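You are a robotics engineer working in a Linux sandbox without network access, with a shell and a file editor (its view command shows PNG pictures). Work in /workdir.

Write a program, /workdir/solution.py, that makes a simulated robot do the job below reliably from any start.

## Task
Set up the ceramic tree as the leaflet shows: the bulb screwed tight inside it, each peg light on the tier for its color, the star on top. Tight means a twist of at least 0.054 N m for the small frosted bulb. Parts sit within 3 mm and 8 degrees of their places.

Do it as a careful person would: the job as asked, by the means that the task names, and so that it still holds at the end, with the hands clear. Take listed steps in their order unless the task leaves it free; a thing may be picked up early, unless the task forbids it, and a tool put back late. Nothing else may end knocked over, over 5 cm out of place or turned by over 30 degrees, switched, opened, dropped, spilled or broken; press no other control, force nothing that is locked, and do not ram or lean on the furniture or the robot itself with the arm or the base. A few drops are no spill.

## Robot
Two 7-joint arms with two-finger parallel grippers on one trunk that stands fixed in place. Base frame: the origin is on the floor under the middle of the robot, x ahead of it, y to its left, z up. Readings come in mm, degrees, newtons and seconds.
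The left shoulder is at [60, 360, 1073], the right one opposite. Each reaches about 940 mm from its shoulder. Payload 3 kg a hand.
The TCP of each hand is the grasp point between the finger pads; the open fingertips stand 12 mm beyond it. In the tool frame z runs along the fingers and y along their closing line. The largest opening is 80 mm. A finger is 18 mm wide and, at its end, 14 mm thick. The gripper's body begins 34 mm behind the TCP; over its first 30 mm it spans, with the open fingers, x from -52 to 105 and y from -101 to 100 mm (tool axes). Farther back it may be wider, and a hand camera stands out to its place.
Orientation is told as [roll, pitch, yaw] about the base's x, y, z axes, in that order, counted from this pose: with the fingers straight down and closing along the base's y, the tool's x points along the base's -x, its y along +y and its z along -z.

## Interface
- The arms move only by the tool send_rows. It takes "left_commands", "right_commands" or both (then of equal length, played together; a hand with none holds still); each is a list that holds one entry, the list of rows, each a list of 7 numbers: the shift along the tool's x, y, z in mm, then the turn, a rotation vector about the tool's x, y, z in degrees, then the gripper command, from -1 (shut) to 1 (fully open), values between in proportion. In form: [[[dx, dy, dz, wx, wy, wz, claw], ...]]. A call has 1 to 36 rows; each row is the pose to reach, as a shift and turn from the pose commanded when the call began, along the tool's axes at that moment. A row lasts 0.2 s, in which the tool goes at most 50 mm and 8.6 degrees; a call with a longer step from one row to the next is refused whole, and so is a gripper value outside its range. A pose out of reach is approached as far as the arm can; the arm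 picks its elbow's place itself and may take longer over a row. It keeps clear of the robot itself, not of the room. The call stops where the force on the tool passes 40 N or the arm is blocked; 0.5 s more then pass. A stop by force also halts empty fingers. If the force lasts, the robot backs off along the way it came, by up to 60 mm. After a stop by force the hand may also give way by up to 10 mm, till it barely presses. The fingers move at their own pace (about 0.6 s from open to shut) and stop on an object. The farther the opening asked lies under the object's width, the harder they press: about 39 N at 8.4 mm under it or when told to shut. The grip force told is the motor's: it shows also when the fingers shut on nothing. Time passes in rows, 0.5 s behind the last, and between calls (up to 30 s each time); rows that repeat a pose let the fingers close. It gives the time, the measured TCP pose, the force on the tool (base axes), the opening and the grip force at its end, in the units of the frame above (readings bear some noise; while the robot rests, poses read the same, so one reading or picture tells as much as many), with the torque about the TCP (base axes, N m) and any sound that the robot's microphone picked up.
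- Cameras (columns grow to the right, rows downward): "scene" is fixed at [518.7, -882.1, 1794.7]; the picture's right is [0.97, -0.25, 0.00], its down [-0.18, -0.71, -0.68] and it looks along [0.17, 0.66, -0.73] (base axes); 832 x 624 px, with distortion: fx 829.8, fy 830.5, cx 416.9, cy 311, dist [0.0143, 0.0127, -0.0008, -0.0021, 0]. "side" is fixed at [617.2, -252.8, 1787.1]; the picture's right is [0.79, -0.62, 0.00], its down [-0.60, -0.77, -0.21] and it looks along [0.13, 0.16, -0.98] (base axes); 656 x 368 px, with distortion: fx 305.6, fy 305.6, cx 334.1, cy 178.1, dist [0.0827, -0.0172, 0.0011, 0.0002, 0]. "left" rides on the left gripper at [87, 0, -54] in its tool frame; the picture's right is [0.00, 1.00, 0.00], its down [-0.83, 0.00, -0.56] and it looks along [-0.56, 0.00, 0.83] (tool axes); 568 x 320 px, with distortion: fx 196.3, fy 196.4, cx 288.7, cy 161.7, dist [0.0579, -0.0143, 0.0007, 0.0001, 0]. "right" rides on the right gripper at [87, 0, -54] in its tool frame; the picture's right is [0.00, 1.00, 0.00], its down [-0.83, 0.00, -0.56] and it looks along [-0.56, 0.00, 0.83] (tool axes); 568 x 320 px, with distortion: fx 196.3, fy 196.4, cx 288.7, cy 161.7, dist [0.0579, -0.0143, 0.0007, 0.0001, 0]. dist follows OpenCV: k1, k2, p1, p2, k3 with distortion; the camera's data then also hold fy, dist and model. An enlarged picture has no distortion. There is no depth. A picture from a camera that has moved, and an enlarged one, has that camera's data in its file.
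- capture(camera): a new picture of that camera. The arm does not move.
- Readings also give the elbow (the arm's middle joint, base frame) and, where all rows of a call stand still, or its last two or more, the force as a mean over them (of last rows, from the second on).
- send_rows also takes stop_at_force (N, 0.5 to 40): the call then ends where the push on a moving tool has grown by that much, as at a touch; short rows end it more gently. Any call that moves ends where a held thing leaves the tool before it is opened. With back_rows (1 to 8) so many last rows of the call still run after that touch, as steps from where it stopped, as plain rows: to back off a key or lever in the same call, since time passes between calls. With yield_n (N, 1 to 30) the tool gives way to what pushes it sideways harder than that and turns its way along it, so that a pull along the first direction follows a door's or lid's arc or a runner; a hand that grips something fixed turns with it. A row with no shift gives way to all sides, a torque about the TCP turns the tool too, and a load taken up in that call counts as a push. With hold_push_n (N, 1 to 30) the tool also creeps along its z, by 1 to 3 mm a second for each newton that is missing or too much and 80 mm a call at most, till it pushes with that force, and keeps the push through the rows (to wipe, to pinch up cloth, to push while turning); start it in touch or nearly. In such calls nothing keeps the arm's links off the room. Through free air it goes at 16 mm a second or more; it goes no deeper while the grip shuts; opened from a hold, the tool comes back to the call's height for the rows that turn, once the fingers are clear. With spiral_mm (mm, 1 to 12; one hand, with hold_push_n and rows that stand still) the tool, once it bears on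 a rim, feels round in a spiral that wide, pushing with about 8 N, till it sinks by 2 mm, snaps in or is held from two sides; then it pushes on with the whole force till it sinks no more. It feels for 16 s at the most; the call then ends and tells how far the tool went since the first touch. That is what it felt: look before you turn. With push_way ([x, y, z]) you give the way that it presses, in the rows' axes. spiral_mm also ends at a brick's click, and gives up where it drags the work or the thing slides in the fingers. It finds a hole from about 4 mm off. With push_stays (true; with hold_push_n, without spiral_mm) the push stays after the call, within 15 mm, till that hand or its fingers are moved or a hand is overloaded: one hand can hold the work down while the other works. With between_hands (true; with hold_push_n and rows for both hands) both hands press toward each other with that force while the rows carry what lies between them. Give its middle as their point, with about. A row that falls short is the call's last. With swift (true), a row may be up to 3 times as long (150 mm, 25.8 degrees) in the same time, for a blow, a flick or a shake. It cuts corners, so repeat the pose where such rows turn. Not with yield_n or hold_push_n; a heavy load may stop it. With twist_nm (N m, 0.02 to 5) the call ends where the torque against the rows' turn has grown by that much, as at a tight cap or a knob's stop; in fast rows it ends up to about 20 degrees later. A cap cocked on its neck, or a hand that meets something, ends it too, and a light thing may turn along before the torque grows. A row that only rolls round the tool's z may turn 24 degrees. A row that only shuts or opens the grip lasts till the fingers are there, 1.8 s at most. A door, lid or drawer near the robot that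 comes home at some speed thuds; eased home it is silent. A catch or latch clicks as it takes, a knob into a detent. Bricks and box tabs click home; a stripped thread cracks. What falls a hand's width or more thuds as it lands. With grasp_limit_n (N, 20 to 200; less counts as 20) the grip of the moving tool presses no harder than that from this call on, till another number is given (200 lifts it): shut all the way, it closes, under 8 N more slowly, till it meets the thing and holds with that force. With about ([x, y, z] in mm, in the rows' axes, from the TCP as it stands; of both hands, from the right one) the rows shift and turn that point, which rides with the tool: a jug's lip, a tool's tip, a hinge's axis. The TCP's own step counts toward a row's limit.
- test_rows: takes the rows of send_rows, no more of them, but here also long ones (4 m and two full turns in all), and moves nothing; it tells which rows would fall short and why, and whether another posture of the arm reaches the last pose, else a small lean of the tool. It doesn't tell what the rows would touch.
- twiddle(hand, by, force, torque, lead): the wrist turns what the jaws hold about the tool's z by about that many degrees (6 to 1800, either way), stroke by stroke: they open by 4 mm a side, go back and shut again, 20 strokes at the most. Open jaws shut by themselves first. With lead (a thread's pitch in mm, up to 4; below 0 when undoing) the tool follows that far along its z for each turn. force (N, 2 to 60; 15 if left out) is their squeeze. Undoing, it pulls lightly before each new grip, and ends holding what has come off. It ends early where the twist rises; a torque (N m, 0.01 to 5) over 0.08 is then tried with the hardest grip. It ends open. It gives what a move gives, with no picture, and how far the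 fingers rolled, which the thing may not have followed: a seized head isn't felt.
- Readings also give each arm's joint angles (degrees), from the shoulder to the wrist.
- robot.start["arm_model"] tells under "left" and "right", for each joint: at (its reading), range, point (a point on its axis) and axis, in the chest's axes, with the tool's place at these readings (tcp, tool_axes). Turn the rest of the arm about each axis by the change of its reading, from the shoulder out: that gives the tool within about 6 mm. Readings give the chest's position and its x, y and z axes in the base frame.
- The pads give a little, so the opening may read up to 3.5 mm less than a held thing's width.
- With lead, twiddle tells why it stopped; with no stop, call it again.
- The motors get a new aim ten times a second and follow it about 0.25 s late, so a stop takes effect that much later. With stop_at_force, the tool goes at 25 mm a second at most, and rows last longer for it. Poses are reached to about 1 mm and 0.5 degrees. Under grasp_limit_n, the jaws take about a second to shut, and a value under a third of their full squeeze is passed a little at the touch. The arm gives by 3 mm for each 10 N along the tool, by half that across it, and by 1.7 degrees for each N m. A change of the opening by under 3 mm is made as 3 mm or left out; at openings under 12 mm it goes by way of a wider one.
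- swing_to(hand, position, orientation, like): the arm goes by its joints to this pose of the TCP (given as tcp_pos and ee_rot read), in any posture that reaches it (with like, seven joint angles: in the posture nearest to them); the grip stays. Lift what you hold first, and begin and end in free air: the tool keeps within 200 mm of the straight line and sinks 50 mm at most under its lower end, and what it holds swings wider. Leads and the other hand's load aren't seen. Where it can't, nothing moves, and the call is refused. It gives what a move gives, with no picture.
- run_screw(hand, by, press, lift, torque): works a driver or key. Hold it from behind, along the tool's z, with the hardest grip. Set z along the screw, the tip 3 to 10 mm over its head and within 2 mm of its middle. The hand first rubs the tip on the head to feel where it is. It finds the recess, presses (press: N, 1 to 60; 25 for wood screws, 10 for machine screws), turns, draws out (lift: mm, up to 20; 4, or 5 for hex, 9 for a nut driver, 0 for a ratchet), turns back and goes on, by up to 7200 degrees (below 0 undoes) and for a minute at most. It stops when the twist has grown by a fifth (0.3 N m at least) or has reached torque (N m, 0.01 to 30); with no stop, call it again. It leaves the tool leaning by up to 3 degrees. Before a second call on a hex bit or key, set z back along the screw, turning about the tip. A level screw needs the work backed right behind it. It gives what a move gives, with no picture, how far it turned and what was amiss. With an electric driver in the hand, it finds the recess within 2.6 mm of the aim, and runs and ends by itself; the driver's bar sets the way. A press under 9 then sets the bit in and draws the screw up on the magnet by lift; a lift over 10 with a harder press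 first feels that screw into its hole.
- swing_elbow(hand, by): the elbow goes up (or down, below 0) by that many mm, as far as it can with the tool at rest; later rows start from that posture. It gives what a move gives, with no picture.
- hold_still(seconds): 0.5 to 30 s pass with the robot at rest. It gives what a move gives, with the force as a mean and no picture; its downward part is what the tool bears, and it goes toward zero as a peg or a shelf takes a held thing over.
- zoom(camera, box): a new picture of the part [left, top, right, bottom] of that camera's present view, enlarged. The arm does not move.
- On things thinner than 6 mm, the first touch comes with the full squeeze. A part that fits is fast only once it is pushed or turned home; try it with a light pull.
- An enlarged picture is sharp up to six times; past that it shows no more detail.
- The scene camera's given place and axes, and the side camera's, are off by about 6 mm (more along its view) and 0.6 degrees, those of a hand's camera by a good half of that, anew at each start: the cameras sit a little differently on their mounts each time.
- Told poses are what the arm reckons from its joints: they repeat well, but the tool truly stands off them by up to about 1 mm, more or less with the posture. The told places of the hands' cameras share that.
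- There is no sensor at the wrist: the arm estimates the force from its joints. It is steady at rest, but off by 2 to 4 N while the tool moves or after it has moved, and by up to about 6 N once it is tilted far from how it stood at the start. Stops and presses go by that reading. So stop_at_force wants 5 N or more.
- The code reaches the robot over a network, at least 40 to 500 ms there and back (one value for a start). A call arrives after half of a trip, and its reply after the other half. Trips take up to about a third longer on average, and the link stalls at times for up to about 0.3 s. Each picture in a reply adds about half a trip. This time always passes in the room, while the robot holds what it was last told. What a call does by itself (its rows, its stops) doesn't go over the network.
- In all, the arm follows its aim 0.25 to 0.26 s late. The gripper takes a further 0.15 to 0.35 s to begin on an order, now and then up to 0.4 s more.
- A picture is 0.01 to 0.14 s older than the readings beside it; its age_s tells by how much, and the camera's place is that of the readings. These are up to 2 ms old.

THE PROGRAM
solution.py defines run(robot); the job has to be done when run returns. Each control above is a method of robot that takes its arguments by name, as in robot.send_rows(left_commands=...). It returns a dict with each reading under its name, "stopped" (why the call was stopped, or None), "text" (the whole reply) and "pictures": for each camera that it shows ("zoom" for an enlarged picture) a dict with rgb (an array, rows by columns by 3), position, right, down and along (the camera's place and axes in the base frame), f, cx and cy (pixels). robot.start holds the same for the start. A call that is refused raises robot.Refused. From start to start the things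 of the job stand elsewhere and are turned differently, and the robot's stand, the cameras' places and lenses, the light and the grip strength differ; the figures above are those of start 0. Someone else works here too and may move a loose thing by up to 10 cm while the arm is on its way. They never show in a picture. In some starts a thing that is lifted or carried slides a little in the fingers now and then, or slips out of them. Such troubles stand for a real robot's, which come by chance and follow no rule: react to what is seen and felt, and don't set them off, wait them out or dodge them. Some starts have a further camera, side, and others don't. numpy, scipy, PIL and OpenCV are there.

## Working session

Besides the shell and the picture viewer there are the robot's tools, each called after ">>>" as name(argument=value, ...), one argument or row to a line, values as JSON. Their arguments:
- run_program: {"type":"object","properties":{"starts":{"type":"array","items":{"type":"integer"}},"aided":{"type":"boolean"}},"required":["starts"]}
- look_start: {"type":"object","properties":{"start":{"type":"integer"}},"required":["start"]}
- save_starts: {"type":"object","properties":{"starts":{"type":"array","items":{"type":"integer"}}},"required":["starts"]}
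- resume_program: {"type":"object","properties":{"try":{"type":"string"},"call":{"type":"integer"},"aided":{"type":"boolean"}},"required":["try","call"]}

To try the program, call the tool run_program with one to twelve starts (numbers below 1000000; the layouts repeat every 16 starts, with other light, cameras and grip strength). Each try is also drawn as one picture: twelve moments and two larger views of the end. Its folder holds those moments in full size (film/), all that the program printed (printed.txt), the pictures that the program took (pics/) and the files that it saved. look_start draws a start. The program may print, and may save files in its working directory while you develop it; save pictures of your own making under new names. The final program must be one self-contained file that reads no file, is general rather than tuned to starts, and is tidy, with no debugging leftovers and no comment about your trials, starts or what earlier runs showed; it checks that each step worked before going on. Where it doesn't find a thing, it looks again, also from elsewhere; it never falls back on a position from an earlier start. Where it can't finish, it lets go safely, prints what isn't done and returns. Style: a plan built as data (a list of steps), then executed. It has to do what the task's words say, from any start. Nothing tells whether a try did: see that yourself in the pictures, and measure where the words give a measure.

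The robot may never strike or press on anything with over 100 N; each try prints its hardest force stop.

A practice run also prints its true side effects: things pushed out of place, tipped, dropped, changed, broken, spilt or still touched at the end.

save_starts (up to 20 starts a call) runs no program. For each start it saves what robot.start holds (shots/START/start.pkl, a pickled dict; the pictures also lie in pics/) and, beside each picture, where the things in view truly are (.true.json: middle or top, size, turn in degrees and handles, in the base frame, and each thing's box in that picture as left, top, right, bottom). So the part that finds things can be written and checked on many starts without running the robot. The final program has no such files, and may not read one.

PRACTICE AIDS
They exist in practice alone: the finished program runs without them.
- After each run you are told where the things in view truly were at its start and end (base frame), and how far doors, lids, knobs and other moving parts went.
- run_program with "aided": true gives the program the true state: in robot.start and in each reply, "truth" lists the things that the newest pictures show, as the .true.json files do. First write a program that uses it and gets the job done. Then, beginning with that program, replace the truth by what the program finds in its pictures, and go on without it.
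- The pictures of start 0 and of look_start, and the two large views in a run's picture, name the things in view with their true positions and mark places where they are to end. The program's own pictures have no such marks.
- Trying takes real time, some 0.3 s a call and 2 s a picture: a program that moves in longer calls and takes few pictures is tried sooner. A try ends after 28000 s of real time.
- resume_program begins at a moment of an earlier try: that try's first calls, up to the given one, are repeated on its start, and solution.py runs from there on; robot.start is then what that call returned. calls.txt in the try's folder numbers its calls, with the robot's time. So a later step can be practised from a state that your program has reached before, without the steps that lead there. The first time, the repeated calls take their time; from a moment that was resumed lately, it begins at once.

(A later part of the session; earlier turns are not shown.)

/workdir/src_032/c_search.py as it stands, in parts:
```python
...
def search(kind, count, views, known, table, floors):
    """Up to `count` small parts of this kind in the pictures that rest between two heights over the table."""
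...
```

>>> run_program(
  starts=[4009,4004,4015,4000,4005,4003,4008,4014,4001,4002,4012,4013],
  aided=true,
)

```text
start 4009: the program ran to its end; ended at 1036 s after 544 calls; force stops 0; side effects: none; picture: runs/033_start4009/film.png
truly, at the start (base frame, mm): white tree stand middle [865.0, -87.0, 774.0], turned -93.0 degrees; green ceramic tree middle [781.0, 161.0, 857.0], turned 84.0 degrees; red peg light middle [746.0, -202.0, 769.0], turned -140.0 degrees; red peg light middle [758.0, -204.0, 756.0], turned -13.0 degrees; red peg light middle [623.0, -375.0, 769.0], turned 60.0 degrees; red peg light middle [725.0, -320.0, 780.0], turned 180.0 degrees; red peg light middle [610.0, -201.0, 769.0], turned 60.0 degrees; yellow peg light middle [682.0, -54.0, 769.0], turned 110.0 degrees; yellow peg light middle [775.0, -320.0, 780.0], turned 180.0 degrees; yellow peg light middle [644.0, -118.0, 769.0], turned -42.0 degrees; yellow peg light middle [725.0, -370.0, 780.0], turned 180.0 degrees; blue peg light middle [760.0, -20.0, 769.0], turned 69.0 degrees; blue peg light middle [558.0, -156.0, 769.0], turned -35.0 degrees; blue peg light middle [775.0, -370.0, 780.0], turned 180.0 degrees; gold tree star middle [664.0, 131.0, 791.0], turned -97.0 degrees; small frosted bulb middle [685.0, 346.0, 761.0], turned -108.0 degrees
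truly, at the end (base frame, mm): white tree stand middle [635.0, -7.0, 774.0], turned -96.0 degrees; green ceramic tree middle [632.0, -6.0, 882.0], turned -96.0 degrees; red peg light middle [556.0, 1.0, 830.0], turned 171.0 degrees; red peg light middle [602.0, -78.0, 830.0], turned -74.0 degrees; red peg light middle [692.0, -58.0, 830.0], turned -102.0 degrees; red peg light middle [701.0, 33.0, 830.0], turned 61.0 degrees; red peg light middle [617.0, 70.0, 830.0], turned -79.0 degrees; yellow peg light middle [597.0, 38.0, 876.0], turned 53.0 degrees; yellow peg light middle [678.0, 30.0, 876.0], turned 68.0 degrees; yellow peg light middle [589.0, -43.0, 876.0], turned -92.0 degrees; yellow peg light middle [670.0, -51.0, 876.0], turned -141.0 degrees; blue peg light middle [656.0, 25.0, 920.0], turned 65.0 degrees; blue peg light middle [649.0, -42.0, 920.0], turned -26.0 degrees; blue peg light middle [595.0, -3.0, 920.0], turned -141.0 degrees; gold tree star middle [634.0, -7.0, 999.0], turned -96.0 degrees; small frosted bulb middle [635.0, -7.0, 811.0], turned 133.0 degrees
The tree is set up.

start 4004: the program ran to its end; ended at 983 s after 517 calls; force stops 0; side effects: none; picture: runs/033_start4004/film.png
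truly, at the start (base frame, mm): white tree stand middle [859.0, -18.0, 774.0], turned 38.0 degrees; green ceramic tree middle [750.0, 214.0, 857.0], turned -96.0 degrees; red peg light middle [559.0, 12.0, 769.0], turned -152.0 degrees; red peg light middle [809.0, -326.0, 769.0], turned -18.0 degrees; red peg light middle [927.0, -136.0, 769.0], turned -62.0 degrees; red peg light middle [725.0, -220.0, 780.0], turned 180.0 degrees; red peg light middle [754.0, -368.0, 769.0], turned 53.0 degrees; yellow peg light middle [740.0, -64.0, 769.0], turned -132.0 degrees; yellow peg light middle [775.0, -220.0, 780.0], turned 180.0 degrees; yellow peg light middle [783.0, -365.0, 769.0], turned 122.0 degrees; yellow peg light middle [725.0, -270.0, 780.0], turned -180.0 degrees; blue peg light middle [621.0, -225.0, 769.0], turned -63.0 degrees; blue peg light middle [599.0, -266.0, 769.0], turned 178.0 degrees; blue peg light middle [775.0, -270.0, 780.0], turned -180.0 degrees; gold tree star middle [597.0, 183.0, 791.0], turned -96.0 degrees; small frosted bulb middle [559.0, 317.0, 761.0], turned -135.0 degrees
truly, at the end (base frame, mm): white tree stand middle [668.0, 17.0, 774.0], turned 19.0 degrees; green ceramic tree middle [666.0, 18.0, 882.0], turned -101.0 degrees; red peg light middle [590.0, 32.0, 830.0], turned -150.0 degrees; red peg light middle [721.0, -39.0, 830.0], turned 17.0 degrees; red peg light middle [657.0, 95.0, 830.0], turned -167.0 degrees; red peg light middle [630.0, -51.0, 830.0], turned -172.0 degrees; red peg light middle [738.0, 51.0, 830.0], turned -141.0 degrees; yellow peg light middle [619.0, -15.0, 876.0], turned 150.0 degrees; yellow peg light middle [715.0, 50.0, 876.0], turned -11.0 degrees; yellow peg light middle [635.0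, 66.0, 876.0], turned -52.0 degrees; yellow peg light middle [700.0, -30.0, 876.0], turned 2.0 degrees; blue peg light middle [629.0, 25.0, 920.0], turned -134.0 degrees; blue peg light middle [693.0, 47.0, 920.0], turned 108.0 degrees; blue peg light middle [680.0, -19.0, 920.0], turned -160.0 degrees; gold tree star middle [667.0, 18.0, 999.0], turned -101.0 degrees; small frosted bulb middle [668.0, 17.0, 811.0], turned 151.0 degrees
Could not set the stand within reach: the stand part is not where it was.
The tree is set up.

start 4015: the program ran to its end; ended at 1166 s after 544 calls; force stops 0; side effects: none; picture: runs/033_start4015/film.png
truly, at the start (base frame, mm): white tree stand middle [863.0, 14.0, 774.0], turned 144.0 degrees; green ceramic tree middle [763.0, 254.0, 857.0], turned -83.0 degrees; red peg light middle [579.0, 75.0, 769.0], turned -168.0 degrees; red peg light middle [740.0, 49.0, 769.0], turned 25.0 degrees; red peg light middle [672.0, -93.0, 769.0], turned 73.0 degrees; red peg light middle [725.0, -220.0, 780.0], turned 180.0 degrees; red peg light middle [640.0, -78.0, 756.0], turned -152.0 degrees; yellow peg light middle [706.0, 40.0, 769.0], turned 6.0 degrees; yellow peg light middle [775.0, -220.0, 780.0], turned 180.0 degrees; yellow peg light middle [679.0, -57.0, 769.0], turned -83.0 degrees; yellow peg light middle [725.0, -270.0, 780.0], turned 180.0 degrees; blue peg light middle [651.0, -56.0, 769.0], turned -47.0 degrees; blue peg light middle [776.0, -118.0, 769.0], turned -57.0 degrees; blue peg light middle [775.0, -270.0, 780.0], turned 180.0 degrees; gold tree star middle [621.0, 193.0, 791.0], turned -83.0 degrees; small frosted bulb middle [567.0, 237.0, 761.0], turned 156.0 degrees
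truly, at the end (base frame, mm): white tree stand middle [734.0, 41.0, 774.0], turned 121.0 degrees; green ceramic tree middle [734.0, 42.0, 882.0], turned -119.0 degrees; red peg light middle [750.0, 117.0, 830.0], turned 173.0 degrees; red peg light middle [677.0, -12.0, 830.0], turned -8.0 degrees; red peg light middle [667.0, 79.0, 830.0], turned -3.0 degrees; red peg light middle [812.0, 50.0, 830.0], turned -78.0 degrees; red peg light middle [768.0, -30.0, 830.0], turned 140.0 degrees; yellow peg light middle [750.0, -15.0, 876.0], turned 18.0 degrees; yellow peg light middle [679.0, 25.0, 876.0], turned -164.0 degrees; yellow peg light middle [790.0, 57.0, 876.0], turned 51.0 degrees; yellow peg light middle [719.0, 97.0, 876.0], turned 16.0 degrees; blue peg light middle [768.0, 61.0, 920.0], turned 178.0 degrees; blue peg light middle [735.0, 2.0, 920.0], turned -42.0 degrees; blue peg light middle [700.0, 60.0, 920.0], turned 12.0 degrees; gold tree star middle [735.0, 41.0, 999.0], turned -119.0 degrees; small frosted bulb middle [734.0, 41.0, 811.0], turned -158.0 degrees
The tree is set up.

start 4000: the program ran to its end; ended at 1268 s after 510 calls; force stops 0; side effects: none; picture: runs/033_start4000/film.png
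truly, at the start (base frame, mm): white tree stand middle [854.0, 13.0, 774.0], turned 37.0 degrees; green ceramic tree middle [774.0, 255.0, 857.0], turned -95.0 degrees; red peg light middle [592.0, -281.0, 769.0], turned 43.0 degrees; red peg light middle [748.0, -351.0, 769.0], turned -145.0 degrees; red peg light middle [851.0, -75.0, 756.0], turned -147.0 degrees; red peg light middle [719.0, -204.0, 780.0], turned 178.0 degrees; red peg light middle [840.0, -322.0, 769.0], turned 21.0 degrees; yellow peg light middle [587.0, -190.0, 769.0], turned 150.0 degrees; yellow peg light middle [769.0, -206.0, 780.0], turned 178.0 degrees; yellow peg light middle [681.0, -65.0, 769.0], turned -172.0 degrees; yellow peg light middle [717.0, -254.0, 780.0], turned 178.0 degrees; blue peg light middle [661.0, -21.0, 769.0], turned 113.0 degrees; blue peg light middle [573.0, -105.0, 756.0], turned -122.0 degrees; blue peg light middle [767.0, -256.0, 780.0], turned 178.0 degrees; gold tree star middle [622.0, 222.0, 791.0], turned -95.0 degrees; small frosted bulb middle [637.0, 363.0, 770.0], turned 170.0 degrees
truly, at the end (base frame, mm): white tree stand middle [673.0, 54.0, 774.0], turned -76.0 degrees; green ceramic tree middle [674.0, 52.0, 882.0], turned 15.0 degrees; red peg light middle [701.0, 126.0, 830.0], turned 179.0 degrees; red peg light middle [613.0, 102.0, 830.0], turned 92.0 degrees; red peg light middle [608.0, 11.0, 830.0], turned 29.0 degrees; red peg light middle [751.0, 49.0, 830.0], turned -43.0 degrees; red peg light middle [693.0, -22.0, 830.0], turned 95.0 degrees; yellow peg light middle [623.0, 82.0, 876.0], turned 15.0 degrees; yellow peg light middle [723.0, 24.0, 876.0], turned -10.0 degrees; yellow peg light middle [702.0, 103.0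, 876.0], turned 20.0 degrees; yellow peg light middle [644.0, 3.0, 876.0], turned 139.0 degrees; blue peg light middle [683.0, 15.0, 920.0], turned 113.0 degrees; blue peg light middle [636.0, 64.0, 920.0], turned -160.0 degrees; blue peg light middle [701.0, 81.0, 920.0], turned 56.0 degrees; gold tree star middle [673.0, 53.0, 999.0], turned -164.0 degrees; small frosted bulb middle [673.0, 54.0, 811.0], turned -124.0 degrees
The tree is set up.

start 4005: the program ran to its end; ended at 1200 s after 595 calls; force stops 0; side effects: none; picture: runs/033_start4005/film.png
truly, at the start (base frame, mm): white tree stand middle [820.0, 116.0, 774.0], turned 165.0 degrees; green ceramic tree middle [781.0, 360.0, 857.0], turned 3.0 degrees; red peg light middle [872.0, -47.0, 769.0], turned -28.0 degrees; red peg light middle [886.0, -77.0, 769.0], turned 19.0 degrees; red peg light middle [614.0, -217.0, 769.0], turned 109.0 degrees; red peg light middle [725.0, -120.0, 780.0], turned 180.0 degrees; red peg light middle [623.0, 143.0, 769.0], turned 80.0 degrees; yellow peg light middle [667.0, 69.0, 769.0], turned -135.0 degrees; yellow peg light middle [775.0, -120.0, 780.0], turned 180.0 degrees; yellow peg light middle [580.0, -113.0, 769.0], turned -132.0 degrees; yellow peg light middle [725.0, -170.0, 780.0], turned 180.0 degrees; blue peg light middle [692.0, -223.0, 769.0], turned -127.0 degrees; blue peg light middle [620.0, 76.0, 769.0], turned 33.0 degrees; blue peg light middle [775.0, -170.0, 780.0], turned 180.0 degrees; gold tree star middle [668.0, 319.0, 791.0], turned -86.0 degrees; small frosted bulb middle [769.0, 240.0, 761.0], turned 45.0 degrees
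truly, at the end (base frame, mm): white tree stand middle [772.0, 102.0, 774.0], turned 88.0 degrees; green ceramic tree middle [775.0, 102.0, 882.0], turned 88.0 degrees; red peg light middle [712.0, 150.0, 830.0], turned -65.0 degrees; red peg light middle [800.0, 175.0, 830.0], turned -113.0 degrees; red peg light middle [709.0, 58.0, 830.0], turned -164.0 degrees; red peg light middle [796.0, 27.0, 830.0], turned -30.0 degrees; red peg light middle [851.0, 100.0, 830.0], turned -131.0 degrees; yellow peg light middle [816.0, 142.0, 876.0], turned 103.0 degrees; yellow peg light middle [734.0, 144.0, 876.0], turned 72.0 degrees; yellow peg light middle [813.0, 60.0, 876.0], turned 121.0 degrees; yellow peg light middle [732.0, 62.0, 876.0], turned 96.0 degrees; blue peg light middle [813.0, 101.0, 920.0], turned 60.0 degrees; blue peg light middle [755.0, 136.0, 920.0], turned -43.0 degrees; blue peg light middle [753.0, 69.0, 920.0], turned -43.0 degrees; gold tree star middle [774.0, 102.0, 999.0], turned -92.0 degrees; small frosted bulb middle [772.0, 102.0, 811.0], turned -126.0 degrees
Could not set the yellow pegs into their tier: the yellow part slipped out of the fingers.
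Could not set the blue pegs into their tier: the blue part slipped out of the fingers.
The tree is set up.

start 4003: the program ran to its end; ended at 895 s after 473 calls; force stops 1, the hardest at 40 N; side effects: none; picture: runs/033_start4003/film.png
truly, at the start (base frame, mm): white tree stand middle [848.0, 74.0, 774.0], turned -133.0 degrees; green ceramic tree middle [782.0, 289.0, 857.0], turned -102.0 degrees; red peg light middle [647.0, -208.0, 769.0], turned 59.0 degrees; red peg light middle [819.0, -268.0, 769.0], turned 103.0 degrees; red peg light middle [656.0, 4.0, 769.0], turned -15.0 degrees; red peg light middle [725.0, -120.0, 780.0], turned 180.0 degrees; red peg light middle [645.0, -256.0, 769.0], turned -9.0 degrees; yellow peg light middle [719.0, 99.0, 769.0], turned 109.0 degrees; yellow peg light middle [775.0, -120.0, 780.0], turned 180.0 degrees; yellow peg light middle [562.0, 82.0, 769.0], turned 164.0 degrees; yellow peg light middle [725.0, -170.0, 780.0], turned 180.0 degrees; blue peg light middle [577.0, -110.0, 769.0], turned 147.0 degrees; blue peg light middle [603.0, 21.0, 769.0], turned -71.0 degrees; blue peg light middle [775.0, -170.0, 780.0], turned 180.0 degrees; gold tree star middle [619.0, 281.0, 791.0], turned -89.0 degrees; small frosted bulb middle [616.0, 197.0, 761.0], turned -66.0 degrees
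truly, at the end (base frame, mm): white tree stand middle [713.0, 102.0, 774.0], turned 111.0 degrees; green ceramic tree middle [716.0, 102.0, 882.0], turned 112.0 degrees; red peg light middle [787.0, 131.0, 830.0], turned -160.0 degrees; red peg light middle [673.0, 36.0, 830.0], turned 97.0 degrees; red peg light middle [639.0, 121.0, 830.0], turned -110.0 degrees; red peg light middle [709.0, 180.0, 830.0], turned 66.0 degrees; red peg light middle [765.0, 42.0, 830.0], turned -180.0 degrees; yellow peg light middle [691.0, 48.0, 876.0], turned 93.0 degrees; yellow peg light middle [737.0, 155.0, 876.0], turned 82.0 degrees; yellow peg light middle [661.0, 125.0, 876.0], turned 140.0 degrees; yellow peg light middle [767.0, 79.0, 876.0], turned 36.0 degrees; blue peg light middle [751.0, 116.0, 920.0], turned 64.0 degrees; blue peg light middle [684.0, 126.0, 920.0], turned -170.0 degrees; blue peg light middle [709.0, 63.0, 920.0], turned -158.0 degrees; gold tree star middle [714.0, 102.0, 999.0], turned -69.0 degrees; small frosted bulb middle [713.0, 102.0, 811.0], turned -163.0 degrees
The tree is set up.

start 4008: the program ran to its end; ended at 1008 s after 503 calls; force stops 0; side effects: none; picture: runs/033_start4008/film.png
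truly, at the start (base frame, mm): white tree stand middle [856.0, -1.0, 774.0], turned 4.0 degrees; green ceramic tree middle [775.0, 211.0, 857.0], turned -96.0 degrees; red peg light middle [614.0, -68.0, 769.0], turned 115.0 degrees; red peg light middle [768.0, -98.0, 769.0], turned 8.0 degrees; red peg light middle [640.0, -153.0, 769.0], turned -114.0 degrees; red peg light middle [730.0, -214.0, 780.0], turned -180.0 degrees; red peg light middle [726.0, -72.0, 769.0], turned 53.0 degrees; yellow peg light middle [580.0, -290.0, 769.0], turned -95.0 degrees; yellow peg light middle [780.0, -213.0, 780.0], turned -180.0 degrees; yellow peg light middle [647.0, -306.0, 769.0], turned -95.0 degrees; yellow peg light middle [730.0, -264.0, 780.0], turned -180.0 degrees; blue peg light middle [552.0, -117.0, 769.0], turned 53.0 degrees; blue peg light middle [651.0, 22.0, 769.0], turned -177.0 degrees; blue peg light middle [780.0, -263.0, 780.0], turned -180.0 degrees; gold tree star middle [622.0, 181.0, 791.0], turned -96.0 degrees; small frosted bulb middle [649.0, 127.0, 770.0], turned 15.0 degrees
truly, at the end (base frame, mm): white tree stand middle [709.0, -2.0, 774.0], turned 17.0 degrees; green ceramic tree middle [710.0, -1.0, 882.0], turned 137.0 degrees; red peg light middle [762.0, 56.0, 830.0], turned -25.0 degrees; red peg light middle [633.0, -17.0, 830.0], turned -114.0 degrees; red peg light middle [780.0, -34.0, 830.0], turned 55.0 degrees; red peg light middle [700.0, -79.0, 830.0], turned 160.0 degrees; red peg light middle [670.0, 66.0, 830.0], turned -37.0 degrees; yellow peg light middle [767.0, 1.0, 876.0], turned 162.0 degrees; yellow peg light middle [712.0, -60.0, 876.0], turned 169.0 degrees; yellow peg light middle [707.0, 57.0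, 876.0], turned 125.0 degrees; yellow peg light middle [651.0, -4.0, 876.0], turned 152.0 degrees; blue peg light middle [671.0, 7.0, 920.0], turned -49.0 degrees; blue peg light middle [735.0, 27.0, 920.0], turned 95.0 degrees; blue peg light middle [721.0, -39.0, 920.0], turned -162.0 degrees; gold tree star middle [709.0, -1.0, 999.0], turned -43.0 degrees; small frosted bulb middle [709.0, -2.0, 811.0], turned 66.0 degrees
The tree is set up.

start 4014: the program ran to its end; ended at 1315 s after 610 calls; force stops 0; side effects: none; picture: runs/033_start4014/film.png
truly, at the start (base frame, mm): white tree stand middle [854.0, 28.0, 774.0], turned 90.0 degrees; green ceramic tree middle [738.0, 301.0, 857.0], turned 11.0 degrees; red peg light middle [898.0, -121.0, 769.0], turned -150.0 degrees; red peg light middle [708.0, 17.0, 769.0], turned -13.0 degrees; red peg light middle [716.0, -53.0, 769.0], turned -14.0 degrees; red peg light middle [725.0, -170.0, 780.0], turned 180.0 degrees; red peg light middle [758.0, 115.0, 769.0], turned -179.0 degrees; yellow peg light middle [701.0, 85.0, 769.0], turned 36.0 degrees; yellow peg light middle [775.0, -170.0, 780.0], turned 180.0 degrees; yellow peg light middle [826.0, 128.0, 769.0], turned 84.0 degrees; yellow peg light middle [725.0, -220.0, 780.0], turned -180.0 degrees; blue peg light middle [568.0, 55.0, 769.0], turned 44.0 degrees; blue peg light middle [674.0, -48.0, 769.0], turned 168.0 degrees; blue peg light middle [775.0, -220.0, 780.0], turned -180.0 degrees; gold tree star middle [600.0, 223.0, 791.0], turned -91.0 degrees; small frosted bulb middle [592.0, 97.0, 761.0], turned -114.0 degrees
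truly, at the end (base frame, mm): white tree stand middle [742.0, 62.0, 774.0], turned 95.0 degrees; green ceramic tree middle [743.0, 61.0, 882.0], turned 5.0 degrees; red peg light middle [819.0, 44.0, 830.0], turned 26.0 degrees; red peg light middle [749.0, -16.0, 830.0], turned 19.0 degrees; red peg light middle [671.0, 32.0, 830.0], turned -80.0 degrees; red peg light middle [692.0, 121.0, 830.0], turned 169.0 degrees; red peg light middle [783.0, 129.0, 830.0], turned -173.0 degrees; yellow peg light middle [699.0, 99.0, 876.0], turned 117.0 degrees; yellow peg light middle [787.0, 25.0, 876.0], turned -129.0 degrees; yellow peg light middle [780.0, 106.0, 876.0], turned -179.0 degrees; yellow peg light middle [706.0, 18.0, 876.0], turned -101.0 degrees; blue peg light middle [775.0, 84.0, 920.0], turned -35.0 degrees; blue peg light middle [707.0, 79.0, 920.0], turned 82.0 degrees; blue peg light middle [746.0, 23.0, 920.0], turned -160.0 degrees; gold tree star middle [743.0, 62.0, 999.0], turned 5.0 degrees; small frosted bulb middle [742.0, 62.0, 811.0], turned 136.0 degrees
Could not set the stand within reach: the bulb part is not where it was.
Could not set the stand within reach: the yellow part slipped out of the fingers.
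The tree is set up.

start 4001: the program ran to its end; ended at 536 s after 260 calls; force stops 0; side effects: none; picture: runs/033_start4001/film.png
truly, at the start (base frame, mm): white tree stand middle [822.0, -43.0, 774.0], turned -84.0 degrees; green ceramic tree middle [735.0, 166.0, 857.0], turned 4.0 degrees; red peg light middle [617.0, -314.0, 769.0], turned -92.0 degrees; red peg light middle [649.0, -37.0, 769.0], turned -86.0 degrees; red peg light middle [571.0, -127.0, 769.0], turned 128.0 degrees; red peg light middle [725.0, -220.0, 780.0], turned 180.0 degrees; red peg light middle [741.0, -367.0, 769.0], turned -122.0 degrees; yellow peg light middle [617.0, -218.0, 769.0], turned -130.0 degrees; yellow peg light middle [775.0, -220.0, 780.0], turned 180.0 degrees; yellow peg light middle [836.0, -315.0, 769.0], turned 54.0 degrees; yellow peg light middle [725.0, -270.0, 780.0], turned 180.0 degrees; blue peg light middle [644.0, -8.0, 769.0], turned 164.0 degrees; blue peg light middle [658.0, -91.0, 769.0], turned 94.0 degrees; blue peg light middle [775.0, -270.0, 780.0], turned 180.0 degrees; gold tree star middle [601.0, 177.0, 791.0], turned -92.0 degrees; small frosted bulb middle [612.0, 344.0, 762.0], turned 52.0 degrees
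truly, at the end (base frame, mm): white tree stand middle [903.0, -45.0, 774.0], turned -84.0 degrees; green ceramic tree middle [735.0, 166.0, 857.0], turned 4.0 degrees; red peg light middle [617.0, -314.0, 769.0], turned -92.0 degrees; red peg light middle [642.0, -380.0, 769.0], turned -101.0 degrees; red peg light middle [571.0, -127.0, 769.0], turned 128.0 degrees; red peg light middle [725.0, -220.0, 780.0], turned 180.0 degrees; red peg light middle [741.0, -367.0, 769.0], turned -122.0 degrees; yellow peg light middle [617.0, -218.0, 769.0], turned -130.0 degrees; yellow peg light middle [775.0, -220.0, 780.0], turned 180.0 degrees; yellow peg light middle [836.0, -315.0, 769.0], turned 54.0 degrees; yellow peg light middle [725.0, -270.0, 780.0], turned 180.0 degrees; blue peg light middle [719.0, -78.0, 769.0], turned 164.0 degrees; blue peg light middle [658.0, -91.0, 769.0], turned 94.0 degrees; blue peg light middle [775.0, -270.0, 780.0], turned 180.0 degrees; gold tree star middle [601.0, 177.0, 791.0], turned -92.0 degrees; small frosted bulb middle [612.0, 344.0, 762.0], turned 52.0 degrees
Could not set the stand within reach: the stand part is not where it was.
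Could not set the stand within reach: the stand can't be moved.
Could not set the stand within reach: there is no room for the stand.
Could not set the stand within reach: there is no room for the stand.
Could not set the stand within reach: there is no room for the stand.
Could not set the stand within reach: there is no room for the stand.
Could not set the stand within reach: there is no room for the stand.
Could not set the stand within reach: there is no room for the stand.
Could not set the stand within reach: there is no room for the stand.
Could not set the stand within reach: there is no room for the stand.
Not done: set the bulb into the socket; screw the bulb tight; set the tree on the stand; set the red pegs into their tier; set the yellow pegs into their tier; set the blue pegs into their tier; set the star on top; look the tree over.

start 4002: the program ran to its end; ended at 910 s after 493 calls; force stops 0; side effects: none; picture: runs/033_start4002/film.png
truly, at the start (base frame, mm): white tree stand middle [873.0, 47.0, 774.0], turned -17.0 degrees; green ceramic tree middle [745.0, 285.0, 857.0], turned -78.0 degrees; red peg light middle [836.0, -261.0, 769.0], turned 83.0 degrees; red peg light middle [764.0, -17.0, 769.0], turned -102.0 degrees; red peg light middle [577.0, -229.0, 769.0], turned 66.0 degrees; red peg light middle [746.0, -169.0, 780.0], turned -179.0 degrees; red peg light middle [616.0, 2.0, 769.0], turned -13.0 degrees; yellow peg light middle [616.0, -153.0, 769.0], turned 53.0 degrees; yellow peg light middle [796.0, -168.0, 780.0], turned -179.0 degrees; yellow peg light middle [663.0, -55.0, 756.0], turned 6.0 degrees; yellow peg light middle [747.0, -219.0, 780.0], turned -179.0 degrees; blue peg light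 middle [598.0, -82.0, 769.0], turned 178.0 degrees; blue peg light middle [600.0, 117.0, 769.0], turned -108.0 degrees; blue peg light middle [797.0, -218.0, 780.0], turned -179.0 degrees; gold tree star middle [627.0, 238.0, 791.0], turned -84.0 degrees; small frosted bulb middle [569.0, 187.0, 761.0], turned -118.0 degrees
truly, at the end (base frame, mm): white tree stand middle [752.0, 87.0, 774.0], turned -6.0 degrees; green ceramic tree middle [752.0, 85.0, 882.0], turned -6.0 degrees; red peg light middle [713.0, 154.0, 830.0], turned -44.0 degrees; red peg light middle [824.0, 55.0, 830.0], turned -7.0 degrees; red peg light middle [804.0, 144.0, 830.0], turned -127.0 degrees; red peg light middle [676.0, 70.0, 830.0], turned -123.0 degrees; red peg light middle [744.0, 9.0, 830.0], turned 78.0 degrees; yellow peg light middle [789.0, 41.0, 876.0], turned -102.0 degrees; yellow peg light middle [716.0, 131.0, 876.0], turned 47.0 degrees; yellow peg light middle [707.0, 50.0, 876.0], turned -112.0 degrees; yellow peg light middle [797.0, 123.0, 876.0], turned 64.0 degrees; blue peg light middle [788.0, 102.0, 920.0], turned 112.0 degrees; blue peg light middle [721.0, 109.0, 920.0], turned -174.0 degrees; blue peg light middle [748.0, 47.0, 920.0], turned -171.0 degrees; gold tree star middle [752.0, 86.0, 999.0], turned -6.0 degrees; small frosted bulb middle [752.0, 87.0, 811.0], turned -130.0 degrees
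The tree is set up.

start 4012: the program ran to its end; ended at 851 s after 435 calls; force stops 0; side effects: none; picture: runs/033_start4012/film.png
truly, at the start (base frame, mm): white tree stand middle [829.0, 50.0, 774.0], turned -72.0 degrees; green ceramic tree middle [751.0, 294.0, 857.0], turned -112.0 degrees; red peg light middle [656.0, -67.0, 769.0], turned -98.0 degrees; red peg light middle [639.0, 77.0, 769.0], turned -30.0 degrees; red peg light middle [586.0, -156.0, 769.0], turned 67.0 degrees; red peg light middle [725.0, -170.0, 780.0], turned 180.0 degrees; red peg light middle [675.0, 101.0, 769.0], turned 8.0 degrees; yellow peg light middle [561.0, -126.0, 769.0], turned -128.0 degrees; yellow peg light middle [775.0, -170.0, 780.0], turned 180.0 degrees; yellow peg light middle [669.0, 28.0, 769.0], turned 88.0 degrees; yellow peg light middle [725.0, -220.0, 780.0], turned -180.0 degrees; blue peg light middle [676.0, -13.0, 769.0], turned -37.0 degrees; blue peg light middle [617.0, -78.0, 769.0], turned 139.0 degrees; blue peg light middle [775.0, -220.0, 780.0], turned -180.0 degrees; gold tree star middle [619.0, 298.0, 791.0], turned -110.0 degrees; small frosted bulb middle [593.0, 427.0, 761.0], turned 162.0 degrees
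truly, at the end (base frame, mm): white tree stand middle [769.0, 80.0, 774.0], turned -101.0 degrees; green ceramic tree middle [769.0, 80.0, 882.0], turned 109.0 degrees; red peg light middle [693.0, 102.0, 830.0], turned -111.0 degrees; red peg light middle [841.0, 106.0, 830.0], turned 169.0 degrees; red peg light middle [724.0, 15.0, 830.0], turned 39.0 degrees; red peg light middle [815.0, 18.0, 830.0], turned -10.0 degrees; red peg light middle [765.0, 158.0, 830.0], turned -83.0 degrees; yellow peg light middle [793.0, 132.0, 876.0], turned -138.0 degrees; yellow peg light middle [743.0, 28.0, 876.0], turned -175.0 degrees; yellow peg light middle [715.0, 105.0, 876.0], turned 63.0 degrees; yellow peg light middle [820.0, 55.0, 876.0], turned 34.0 degrees; blue peg light middle [738.0, 105.0, 920.0], turned -138.0 degrees; blue peg light middle [805.0, 93.0, 920.0], turned 69.0 degrees; blue peg light middle [760.0, 42.0, 920.0], turned -160.0 degrees; gold tree star middle [768.0, 80.0, 999.0], turned -70.0 degrees; small frosted bulb middle [769.0, 80.0, 811.0], turned -66.0 degrees
The tree is set up.

start 4013: the program ran to its end; ended at 596 s after 261 calls; force stops 0; side effects: none; picture: runs/033_start4013/film.png
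truly, at the start (base frame, mm): white tree stand middle [856.0, 62.0, 774.0], turned 0.0 degrees; green ceramic tree middle [748.0, 315.0, 857.0], turned -162.0 degrees; red peg light middle [650.0, 144.0, 769.0], turned 121.0 degrees; red peg light middle [710.0, -23.0, 769.0], turned 53.0 degrees; red peg light middle [676.0, -299.0, 769.0], turned 159.0 degrees; red peg light middle [733.0, -157.0, 780.0], turned -175.0 degrees; red peg light middle [608.0, -154.0, 769.0], turned -169.0 degrees; yellow peg light middle [660.0, 66.0, 769.0], turned -15.0 degrees; yellow peg light middle [783.0, -153.0, 780.0], turned -175.0 degrees; yellow peg light middle [717.0, 90.0, 769.0], turned -101.0 degrees; yellow peg light middle [737.0, -207.0, 780.0], turned -175.0 degrees; blue peg light middle [646.0, 22.0, 769.0], turned 150.0 degrees; blue peg light middle [669.0, -38.0, 769.0], turned -106.0 degrees; blue peg light middle [787.0, -203.0, 780.0], turned -175.0 degrees; gold tree star middle [608.0, 278.0, 791.0], turned -93.0 degrees; small frosted bulb middle [703.0, 171.0, 761.0], turned -174.0 degrees
truly, at the end (base frame, mm): white tree stand middle [903.0, 34.0, 774.0], turned -2.0 degrees; green ceramic tree middle [748.0, 315.0, 857.0], turned -162.0 degrees; red peg light middle [650.0, 144.0, 769.0], turned 121.0 degrees; red peg light middle [710.0, -23.0, 769.0], turned 53.0 degrees; red peg light middle [676.0, -299.0, 769.0], turned 159.0 degrees; red peg light middle [733.0, -157.0, 780.0], turned -175.0 degrees; red peg light middle [608.0, -154.0, 769.0], turned -169.0 degrees; yellow peg light middle [660.0, 66.0, 769.0], turned -15.0 degrees; yellow peg light middle [783.0, -153.0, 780.0], turned -175.0 degrees; yellow peg light middle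 [599.0, 98.0, 769.0], turned -101.0 degrees; yellow peg light middle [737.0, -207.0, 780.0], turned -175.0 degrees; blue peg light middle [646.0, 22.0, 769.0], turned 150.0 degrees; blue peg light middle [669.0, -38.0, 769.0], turned -106.0 degrees; blue peg light middle [787.0, -203.0, 780.0], turned -175.0 degrees; gold tree star middle [608.0, 278.0, 791.0], turned -93.0 degrees; small frosted bulb middle [602.0, -20.0, 761.0], turned -104.0 degrees
Could not set the stand within reach: the fingers missed the stand part.
Could not set the stand within reach: the stand can't be moved.
Could not set the stand within reach: there is no room for the stand.
Could not set the stand within reach: there is no room for the stand.
Could not set the stand within reach: there is no room for the stand.
Could not set the stand within reach: there is no room for the stand.
Could not set the stand within reach: there is no room for the stand.
Could not set the stand within reach: there is no room for the stand.
Could not set the stand within reach: there is no room for the stand.
Not done: set the bulb into the socket; screw the bulb tight; set the tree on the stand; set the red pegs into their tier; set the yellow pegs into their tier; set the blue pegs into their tier; set the star on top; look the tree over.
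```

```bash
cd /workdir; for s in 4001 4013 4004 4014 4003; do echo == $s; grep -E "MOVE|TROUBLE|WORLD|REPLAN" runs/033_start$s/dbg.txt | cut -c1-190 | head -14; done; python3 - <<'E'
import glob,re,numpy as np
for f in sorted(glob.glob('runs/0[123]*/dbg.txt')):
    for l in open(f):
        if 'WORLD' in l:
            m=re.search(r'WORLD (.*?) \[(.*?)\] -> \[(.*?)\] tcp dist (\d+)',l)
            a,b=(np.array(m.group(k).split(),float) for k in (2,3))
            if np.linalg.norm(a-b)>25 and abs(a[2]-b[2])<3 and (a[2] in (769,774,857,791,780) or int(m.group(4))>70): print(f[5:19],l[:6],m.group(1),a,b,'d %.0f'%np.linalg.norm(a-b),m.group(4))
E
```

```text
== 4001
[  31   59.6] MOVE right red park up [646.5 -43.8 777.2] [  0. -26.  75.] -> [ 636.4 -386.1  777.2] [  0. -26.  60.] cost 0.04 skew 0.0 w 11.6
[  46   86.3] MOVE right blue park up [649.  -14.9 777.2] [ -0. -20. 120.] -> [723.4 -86.1 777.2] [  0. -20. 120.] cost 0.53 skew 0.0 w 11.6
[  61  110.3] MOVE right stand park up [823.4 -42.7 800.7] [  0. -22.  36.] -> [639.9  20.  800.7] [ -0. -22.  45.] cost 0.23 skew 0.0 w 22
[  64  116.9]   WORLD white tree stand [822. -43. 774.] -> [903. -45. 774.] tcp dist 100
[  65  116.9] TROUBLE run:2289 | bring_stand:2136 | transfer:2032 | pick:2374 | reach_for:1912 | locate:1834 the stand part is not where it was
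[  87  159.2] TROUBLE run:2289 | bring_stand:2139 the stand can't be moved
[ 108  201.0] TROUBLE run:2289 | bring_stand:2128 | choose_site:1610 there is no room for the stand
[ 129  246.3] TROUBLE run:2289 | bring_stand:2128 | choose_site:1610 there is no room for the stand
[ 150  292.1] TROUBLE run:2289 | bring_stand:2128 | choose_site:1610 there is no room for the stand
[ 172  338.6] TROUBLE run:2289 | bring_stand:2128 | choose_site:1610 there is no room for the stand
[ 193  384.4] TROUBLE run:2289 | bring_stand:2128 | choose_site:1610 there is no room for the stand
[ 214  429.8] TROUBLE run:2289 | bring_stand:2128 | choose_site:1610 there is no room for the stand
[ 235  475.2] TROUBLE run:2289 | bring_stand:2128 | choose_site:1610 there is no room for the stand
[ 256  520.4] TROUBLE run:2289 | bring_stand:2128 | choose_site:1610 there is no room for the stand
== 4013
[  30   61.2] MOVE right yellow park up [711.5  88.6 775.1] [ -0. -26.  15.] -> [593.1  98.2 775.1] [  0. -26.  15.] cost 0.13 skew 0.0 w 11.6
[  46   97.0] MOVE left bulb park lying [705.2 151.8 765.3] [  0.   20.  -83.9] -> [623.1 -26.2 765.3] [  0.  20. -15.] cost 3.21 skew 0 w 11.4
[  63  136.0] MOVE left stand park up [857.6  62.7 799.4] [  0.  -30.  -14.9] -> [769.9  80.  799.4] [ -0. -30. -15.] cost 0.49 skew 0.0 w 22
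[  66  142.2]   WORLD white tree stand [856.  62. 774.] -> [901.  34. 774.] tcp dist 81
[  70  148.2] TROUBLE run:2289 | bring_stand:2136 | transfer:2034 | pick:1923 the fingers missed the stand part
[  90  191.7] TROUBLE run:2289 | bring_stand:2139 the stand can't be moved
[ 111  237.6] TROUBLE run:2289 | bring_stand:2128 | choose_site:1610 there is no room for the stand
[ 132  287.5] TROUBLE run:2289 | bring_stand:2128 | choose_site:1610 there is no room for the stand
[ 153  337.5] TROUBLE run:2289 | bring_stand:2128 | choose_site:1610 there is no room for the stand
[ 175  388.5] TROUBLE run:2289 | bring_stand:2128 | choose_site:1610 there is no room for the stand
[ 196  438.6] TROUBLE run:2289 | bring_stand:2128 | choose_site:1610 there is no room for the stand
[ 217  488.4] TROUBLE run:2289 | bring_stand:2128 | choose_site:1610 there is no room for the stand
[ 238  538.1] TROUBLE run:2289 | bring_stand:2128 | choose_site:1610 there is no room for the stand
== 4004
[  29   54.5] MOVE left bulb park lying [545.  304.  764.8] [   0.     0.  -134.8] -> [633.8 376.8 764.7] [   0.     0.1 -105. ] cost 2.77 skew 0 w 11.4
[  40   81.4]   WORLD small frosted bulb [639. 395. 761.] -> [634. 396. 761.] tcp dist 20
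[  47   98.5] MOVE right stand park up [860.8 -17.1 800.6] [  0.  -38.   38.8] -> [670.   20.  800.6] [  0. -38.  90.] cost 0.92 skew 0.0 w 22
[  50  105.6]   WORLD white tree stand [859. -18. 774.] -> [798.   1. 774.] tcp dist 72
[  51  105.6] TROUBLE run:2289 | bring_stand:2136 | transfer:2032 | pick:2374 | reach_for:1912 | locate:1834 the stand part is not where it was
[  75  156.2] MOVE right red park up [ 723.3 -225.4  788.1] [  0. -26.  60.] -> [ 578.2 -166.8  777.1] [  0. -26.  75.] cost 0.72 skew 0.0 w 11.6
[  89  179.8] MOVE right red park up [ 924.1 -136.4  777.1] [   0.   46. -165.] -> [ 760.  -445.   777.1] [  0.  46. -90.] cost 6.82 skew 0.0 w 11.6
[ 104  221.3] MOVE right stand park up [799.9   1.9 800.1] [ -0.  -22.   39.5] -> [670.   20.  800.1] [ -0. -22.  45.] cost 0.23 skew 0.0 w 22
[ 121  257.9] MOVE left bulb seat lying [634.5 401.1 765.9] [-0.  50.  77.7] -> [665.9  17.5 822.6] [  0.  -40.   30.1] cost 1.73 skew 0.0 w 22
[ 141  294.1]   WORLD small frosted bulb [670.  20. 822.] -> [670.  19. 818.] tcp dist 11
[ 145  302.7] MOVE right bulb park up [670.3  20.  827. ] [  0.   0. 150.] -> [670.3  20.  827. ] [  0.   0. 150.] cost 0.13 skew 0.0 w 22
[ 151  378.5]   WORLD small frosted bulb [670.  19. 818.] -> [669.  18. 811.] tcp dist 7
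[ 168  420.8] MOVE left tree seat up [751.3 214.1 955.4] [ -0.    0.1 -65.5] -> [669.2  17.8 980.3] [  0.    0.  -70.6] cost 0.02 skew 0.0 w 18
[ 184  453.4] MOVE right red seat up [553.4  12.6 776.6] [  0. -26.   0.] -> [585.2  30.  837.7] [ -0.  -26.    3.8] cost 0.57 skew 0.0 w 11.6
== 4014
[  28   56.2] MOVE right red park up [702.5  14.6 775.2] [  0. -26.  30.] -> [598.3 -26.8 775.2] [  0. -26.  75.] cost 0.17 skew 0.0 w 11.6
[  44   89.7] MOVE left red park up [751.5 116.  775.6] [  0. -26.   0.] -> [573.3 -98.2 775.6] [  0. -26. -15.] cost 0.14 skew 0.0 w 11.6
[  59  124.2] MOVE right yellow park up [697.8  79.8 776. ] [  0. -26.  60.] -> [ 580.1 -187.   776. ] [ -0. -26.  90.] cost 0.10 skew 0.0 w 11.6
[  75  162.8] MOVE left bulb park lying [593.9 100.4 764. ] [   0.    -0.  -114.1] -> [620.1 440.  764. ] [  0.    0.2 -90. ] cost 1.94 skew 0 w 22
[  76  168.8]   WORLD small frosted bulb [592.  97. 761.] -> [688. 113. 761.] tcp dist 127
[  77  168.8] TROUBLE run:2289 | bring_stand:2136 | free:2146 | <genexpr>:2146 | <genexpr>:2146 | park:2056 | transfer:2032 | pick:2374 | reach_for:1912 | locate:1834 the bulb part is not wh
[ 100  221.6] MOVE left bulb park lying [689.6 116.5 764.5] [   0.   -0. -117.] -> [680.1 440.  764. ] [  0.    0.3 -90. ] cost 1.87 skew 0 w 22
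[ 122  278.5] MOVE right red park up [ 895.5 -121.5  776.3] [   0.   35. -165.] -> [ 781.4 -324.8  776.3] [  0.  35. -75.] cost 3.17 skew 0.0 w 11.6
[ 141  332.1] MOVE left yellow park up [820.  127.6 776.6] [  0. -20.  15.] -> [613.3  98.2 776.6] [  0. -20.  15.] cost 0.64 skew 0.0 w 11.6
[ 150  352.4] TROUBLE run:2289 | bring_stand:2136 | free:2146 | <genexpr>:2146 | <genexpr>:2146 | park:2056 | transfer:2036 | place:2046 | set_down:1952 | hold_over:1943 | move:2380 | move:1
[ 178  421.8] MOVE left yellow park lying [631.4  79.  763.8] [0.  0.  1.5] -> [601.5 440.8 763.8] [ 0.  -2.8 30. ] cost 2.30 skew 0 w 11.6
[ 195  463.9] MOVE left stand park up [854.4  28.5 800.1] [ -0.  -38.  -15.8] -> [740.1  60.  800.1] [  0. -38.  15.] cost 0.71 skew 0.0 w 22
[ 210  492.2] MOVE left bulb seat lying [679.6 440.8 765.8] [ 0.  49.9 90.4] -> [735.1  57.7 822.8] [ -0.  -40.   16.1] cost 1.83 skew 0.0 w 22
[ 234  542.7] MOVE left bulb park up [739.2  59.4 827.2] [ 0.  0. -0.] -> [739.2  59.4 827.2] [0. 0. 0.] cost 0.11 skew 0.0 w 22
== 4003
[  28   48.3] MOVE right yellow park up [718.9  93.5 775.8] [  0. -26.  75.] -> [579.7 -47.  775.8] [ -0. -26.  90.] cost 0.05 skew 0.0 w 11.6
[  42   73.6] MOVE right bulb park lying [597.9 189.  763.9] [ 0.   0.  38.7] -> [ 687.7 -279.2  763.7] [  0.   -0.4 -60. ] cost 4.70 skew -15 w 11.4
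[  48   97.2]   WORLD small frosted bulb [616. 197. 761.] -> [616. 201. 762.] tcp dist 22
[  61  129.5] MOVE left stand park up [849.8  74.6 799.7] [ -0.  -30.  -13.4] -> [709.7 100.  799.7] [  0. -30. -60.] cost 0.45 skew 0.0 w 22
[  78  160.3] MOVE right bulb seat lying [ 701.1 -302.5  765.8] [  0.   45.3 -60.6] -> [704.2 101.7 822.7] [  0.  -45.  -14.6] cost 1.55 skew 0.0 w 22
[ 102  204.4] MOVE left bulb park up [709.1 100.1 826.7] [ 0.  0. -0.] -> [709.1 100.1 826.7] [0. 0. 0.] cost 0.11 skew 0.0 w 22
[ 108  277.2]   WORLD small frosted bulb [709. 100. 820.] -> [709. 102. 811.] tcp dist 5
[ 127  328.5] MOVE left tree seat up [784.2 289.9 956.9] [  0.2  -0.2 -42.1] -> [712.3 102.1 979.4] [  0.    0.  -68.6] cost 0.02 skew 0.0 w 18
[ 143  359.3] MOVE right red seat up [654.8  -1.9 776.3] [  0. -26.  75.] -> [735.1  20.7 837.5] [ -0.1 -25.9  98.3] cost 0.34 skew 0.0 w 11.6
[ 163  387.4] MOVE right red seat up [ 718.4 -119.4  787.5] [  0. -26.   0.] -> [640.6  57.4 838.1] [  0.  -25.9  19.4] cost 1.01 skew 0.0 w 11.6
[ 183  416.5] MOVE right red seat up [ 645.1 -214.5  776.5] [  0. -26.  75.] -> [645.4 155.1 837.2] [  0.1 -25.9 -24.7] cost 0.92 skew 0.0 w 11.6
[ 205  456.5] MOVE left red seat up [ 639.9 -250.8  776.5] [  0. -26. -45.] -> [741.2 182.6 837.1] [ -0.1 -25.9 -96.7] cost 0.69 skew 0.0 w 11.6
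[ 226  494.5] MOVE left tree seat up [712.6 103.6 980.6] [-0.2  0.1 -8.8] -> [712.1 103.  980.6] [  0.    0.  -98.5] cost 0.20 skew 0.0 w 18
[ 239  517.8]   WORLD red peg light [639.  81. 834.] -> [639.  80. 830.] tcp dist 171
018_start1600/ [ 482  white tree stand [655.  66. 774.] [689.  66. 774.] d 34 37
018_start1607/ [  33  small frosted bulb [707.  73. 761.] [644.  76. 761.] d 63 71
020_start1707/ [  62  small frosted bulb [643. -16. 761.] [666.  52. 761.] d 72 124
021_start2001/ [ 265  yellow peg light [ 573. -274.  758.] [ 550. -298.  756.] d 33 125
030_start3020/ [  32  white tree stand [829.  50. 774.] [886.  80. 774.] d 64 86
030_start3024/ [  37  blue peg light [ 573. -105.  756.] [606. -64. 756.] d 53 104
033_start4001/ [  64  white tree stand [822. -43. 774.] [903. -45. 774.] d 81 100
033_start4004/ [  50  white tree stand [859. -18. 774.] [798.   1. 774.] d 64 72
033_start4013/ [  66  white tree stand [856.  62. 774.] [901.  34. 774.] d 53 81
033_start4014/ [  76  small frosted bulb [592.  97. 761.] [688. 113. 761.] d 97 127
```

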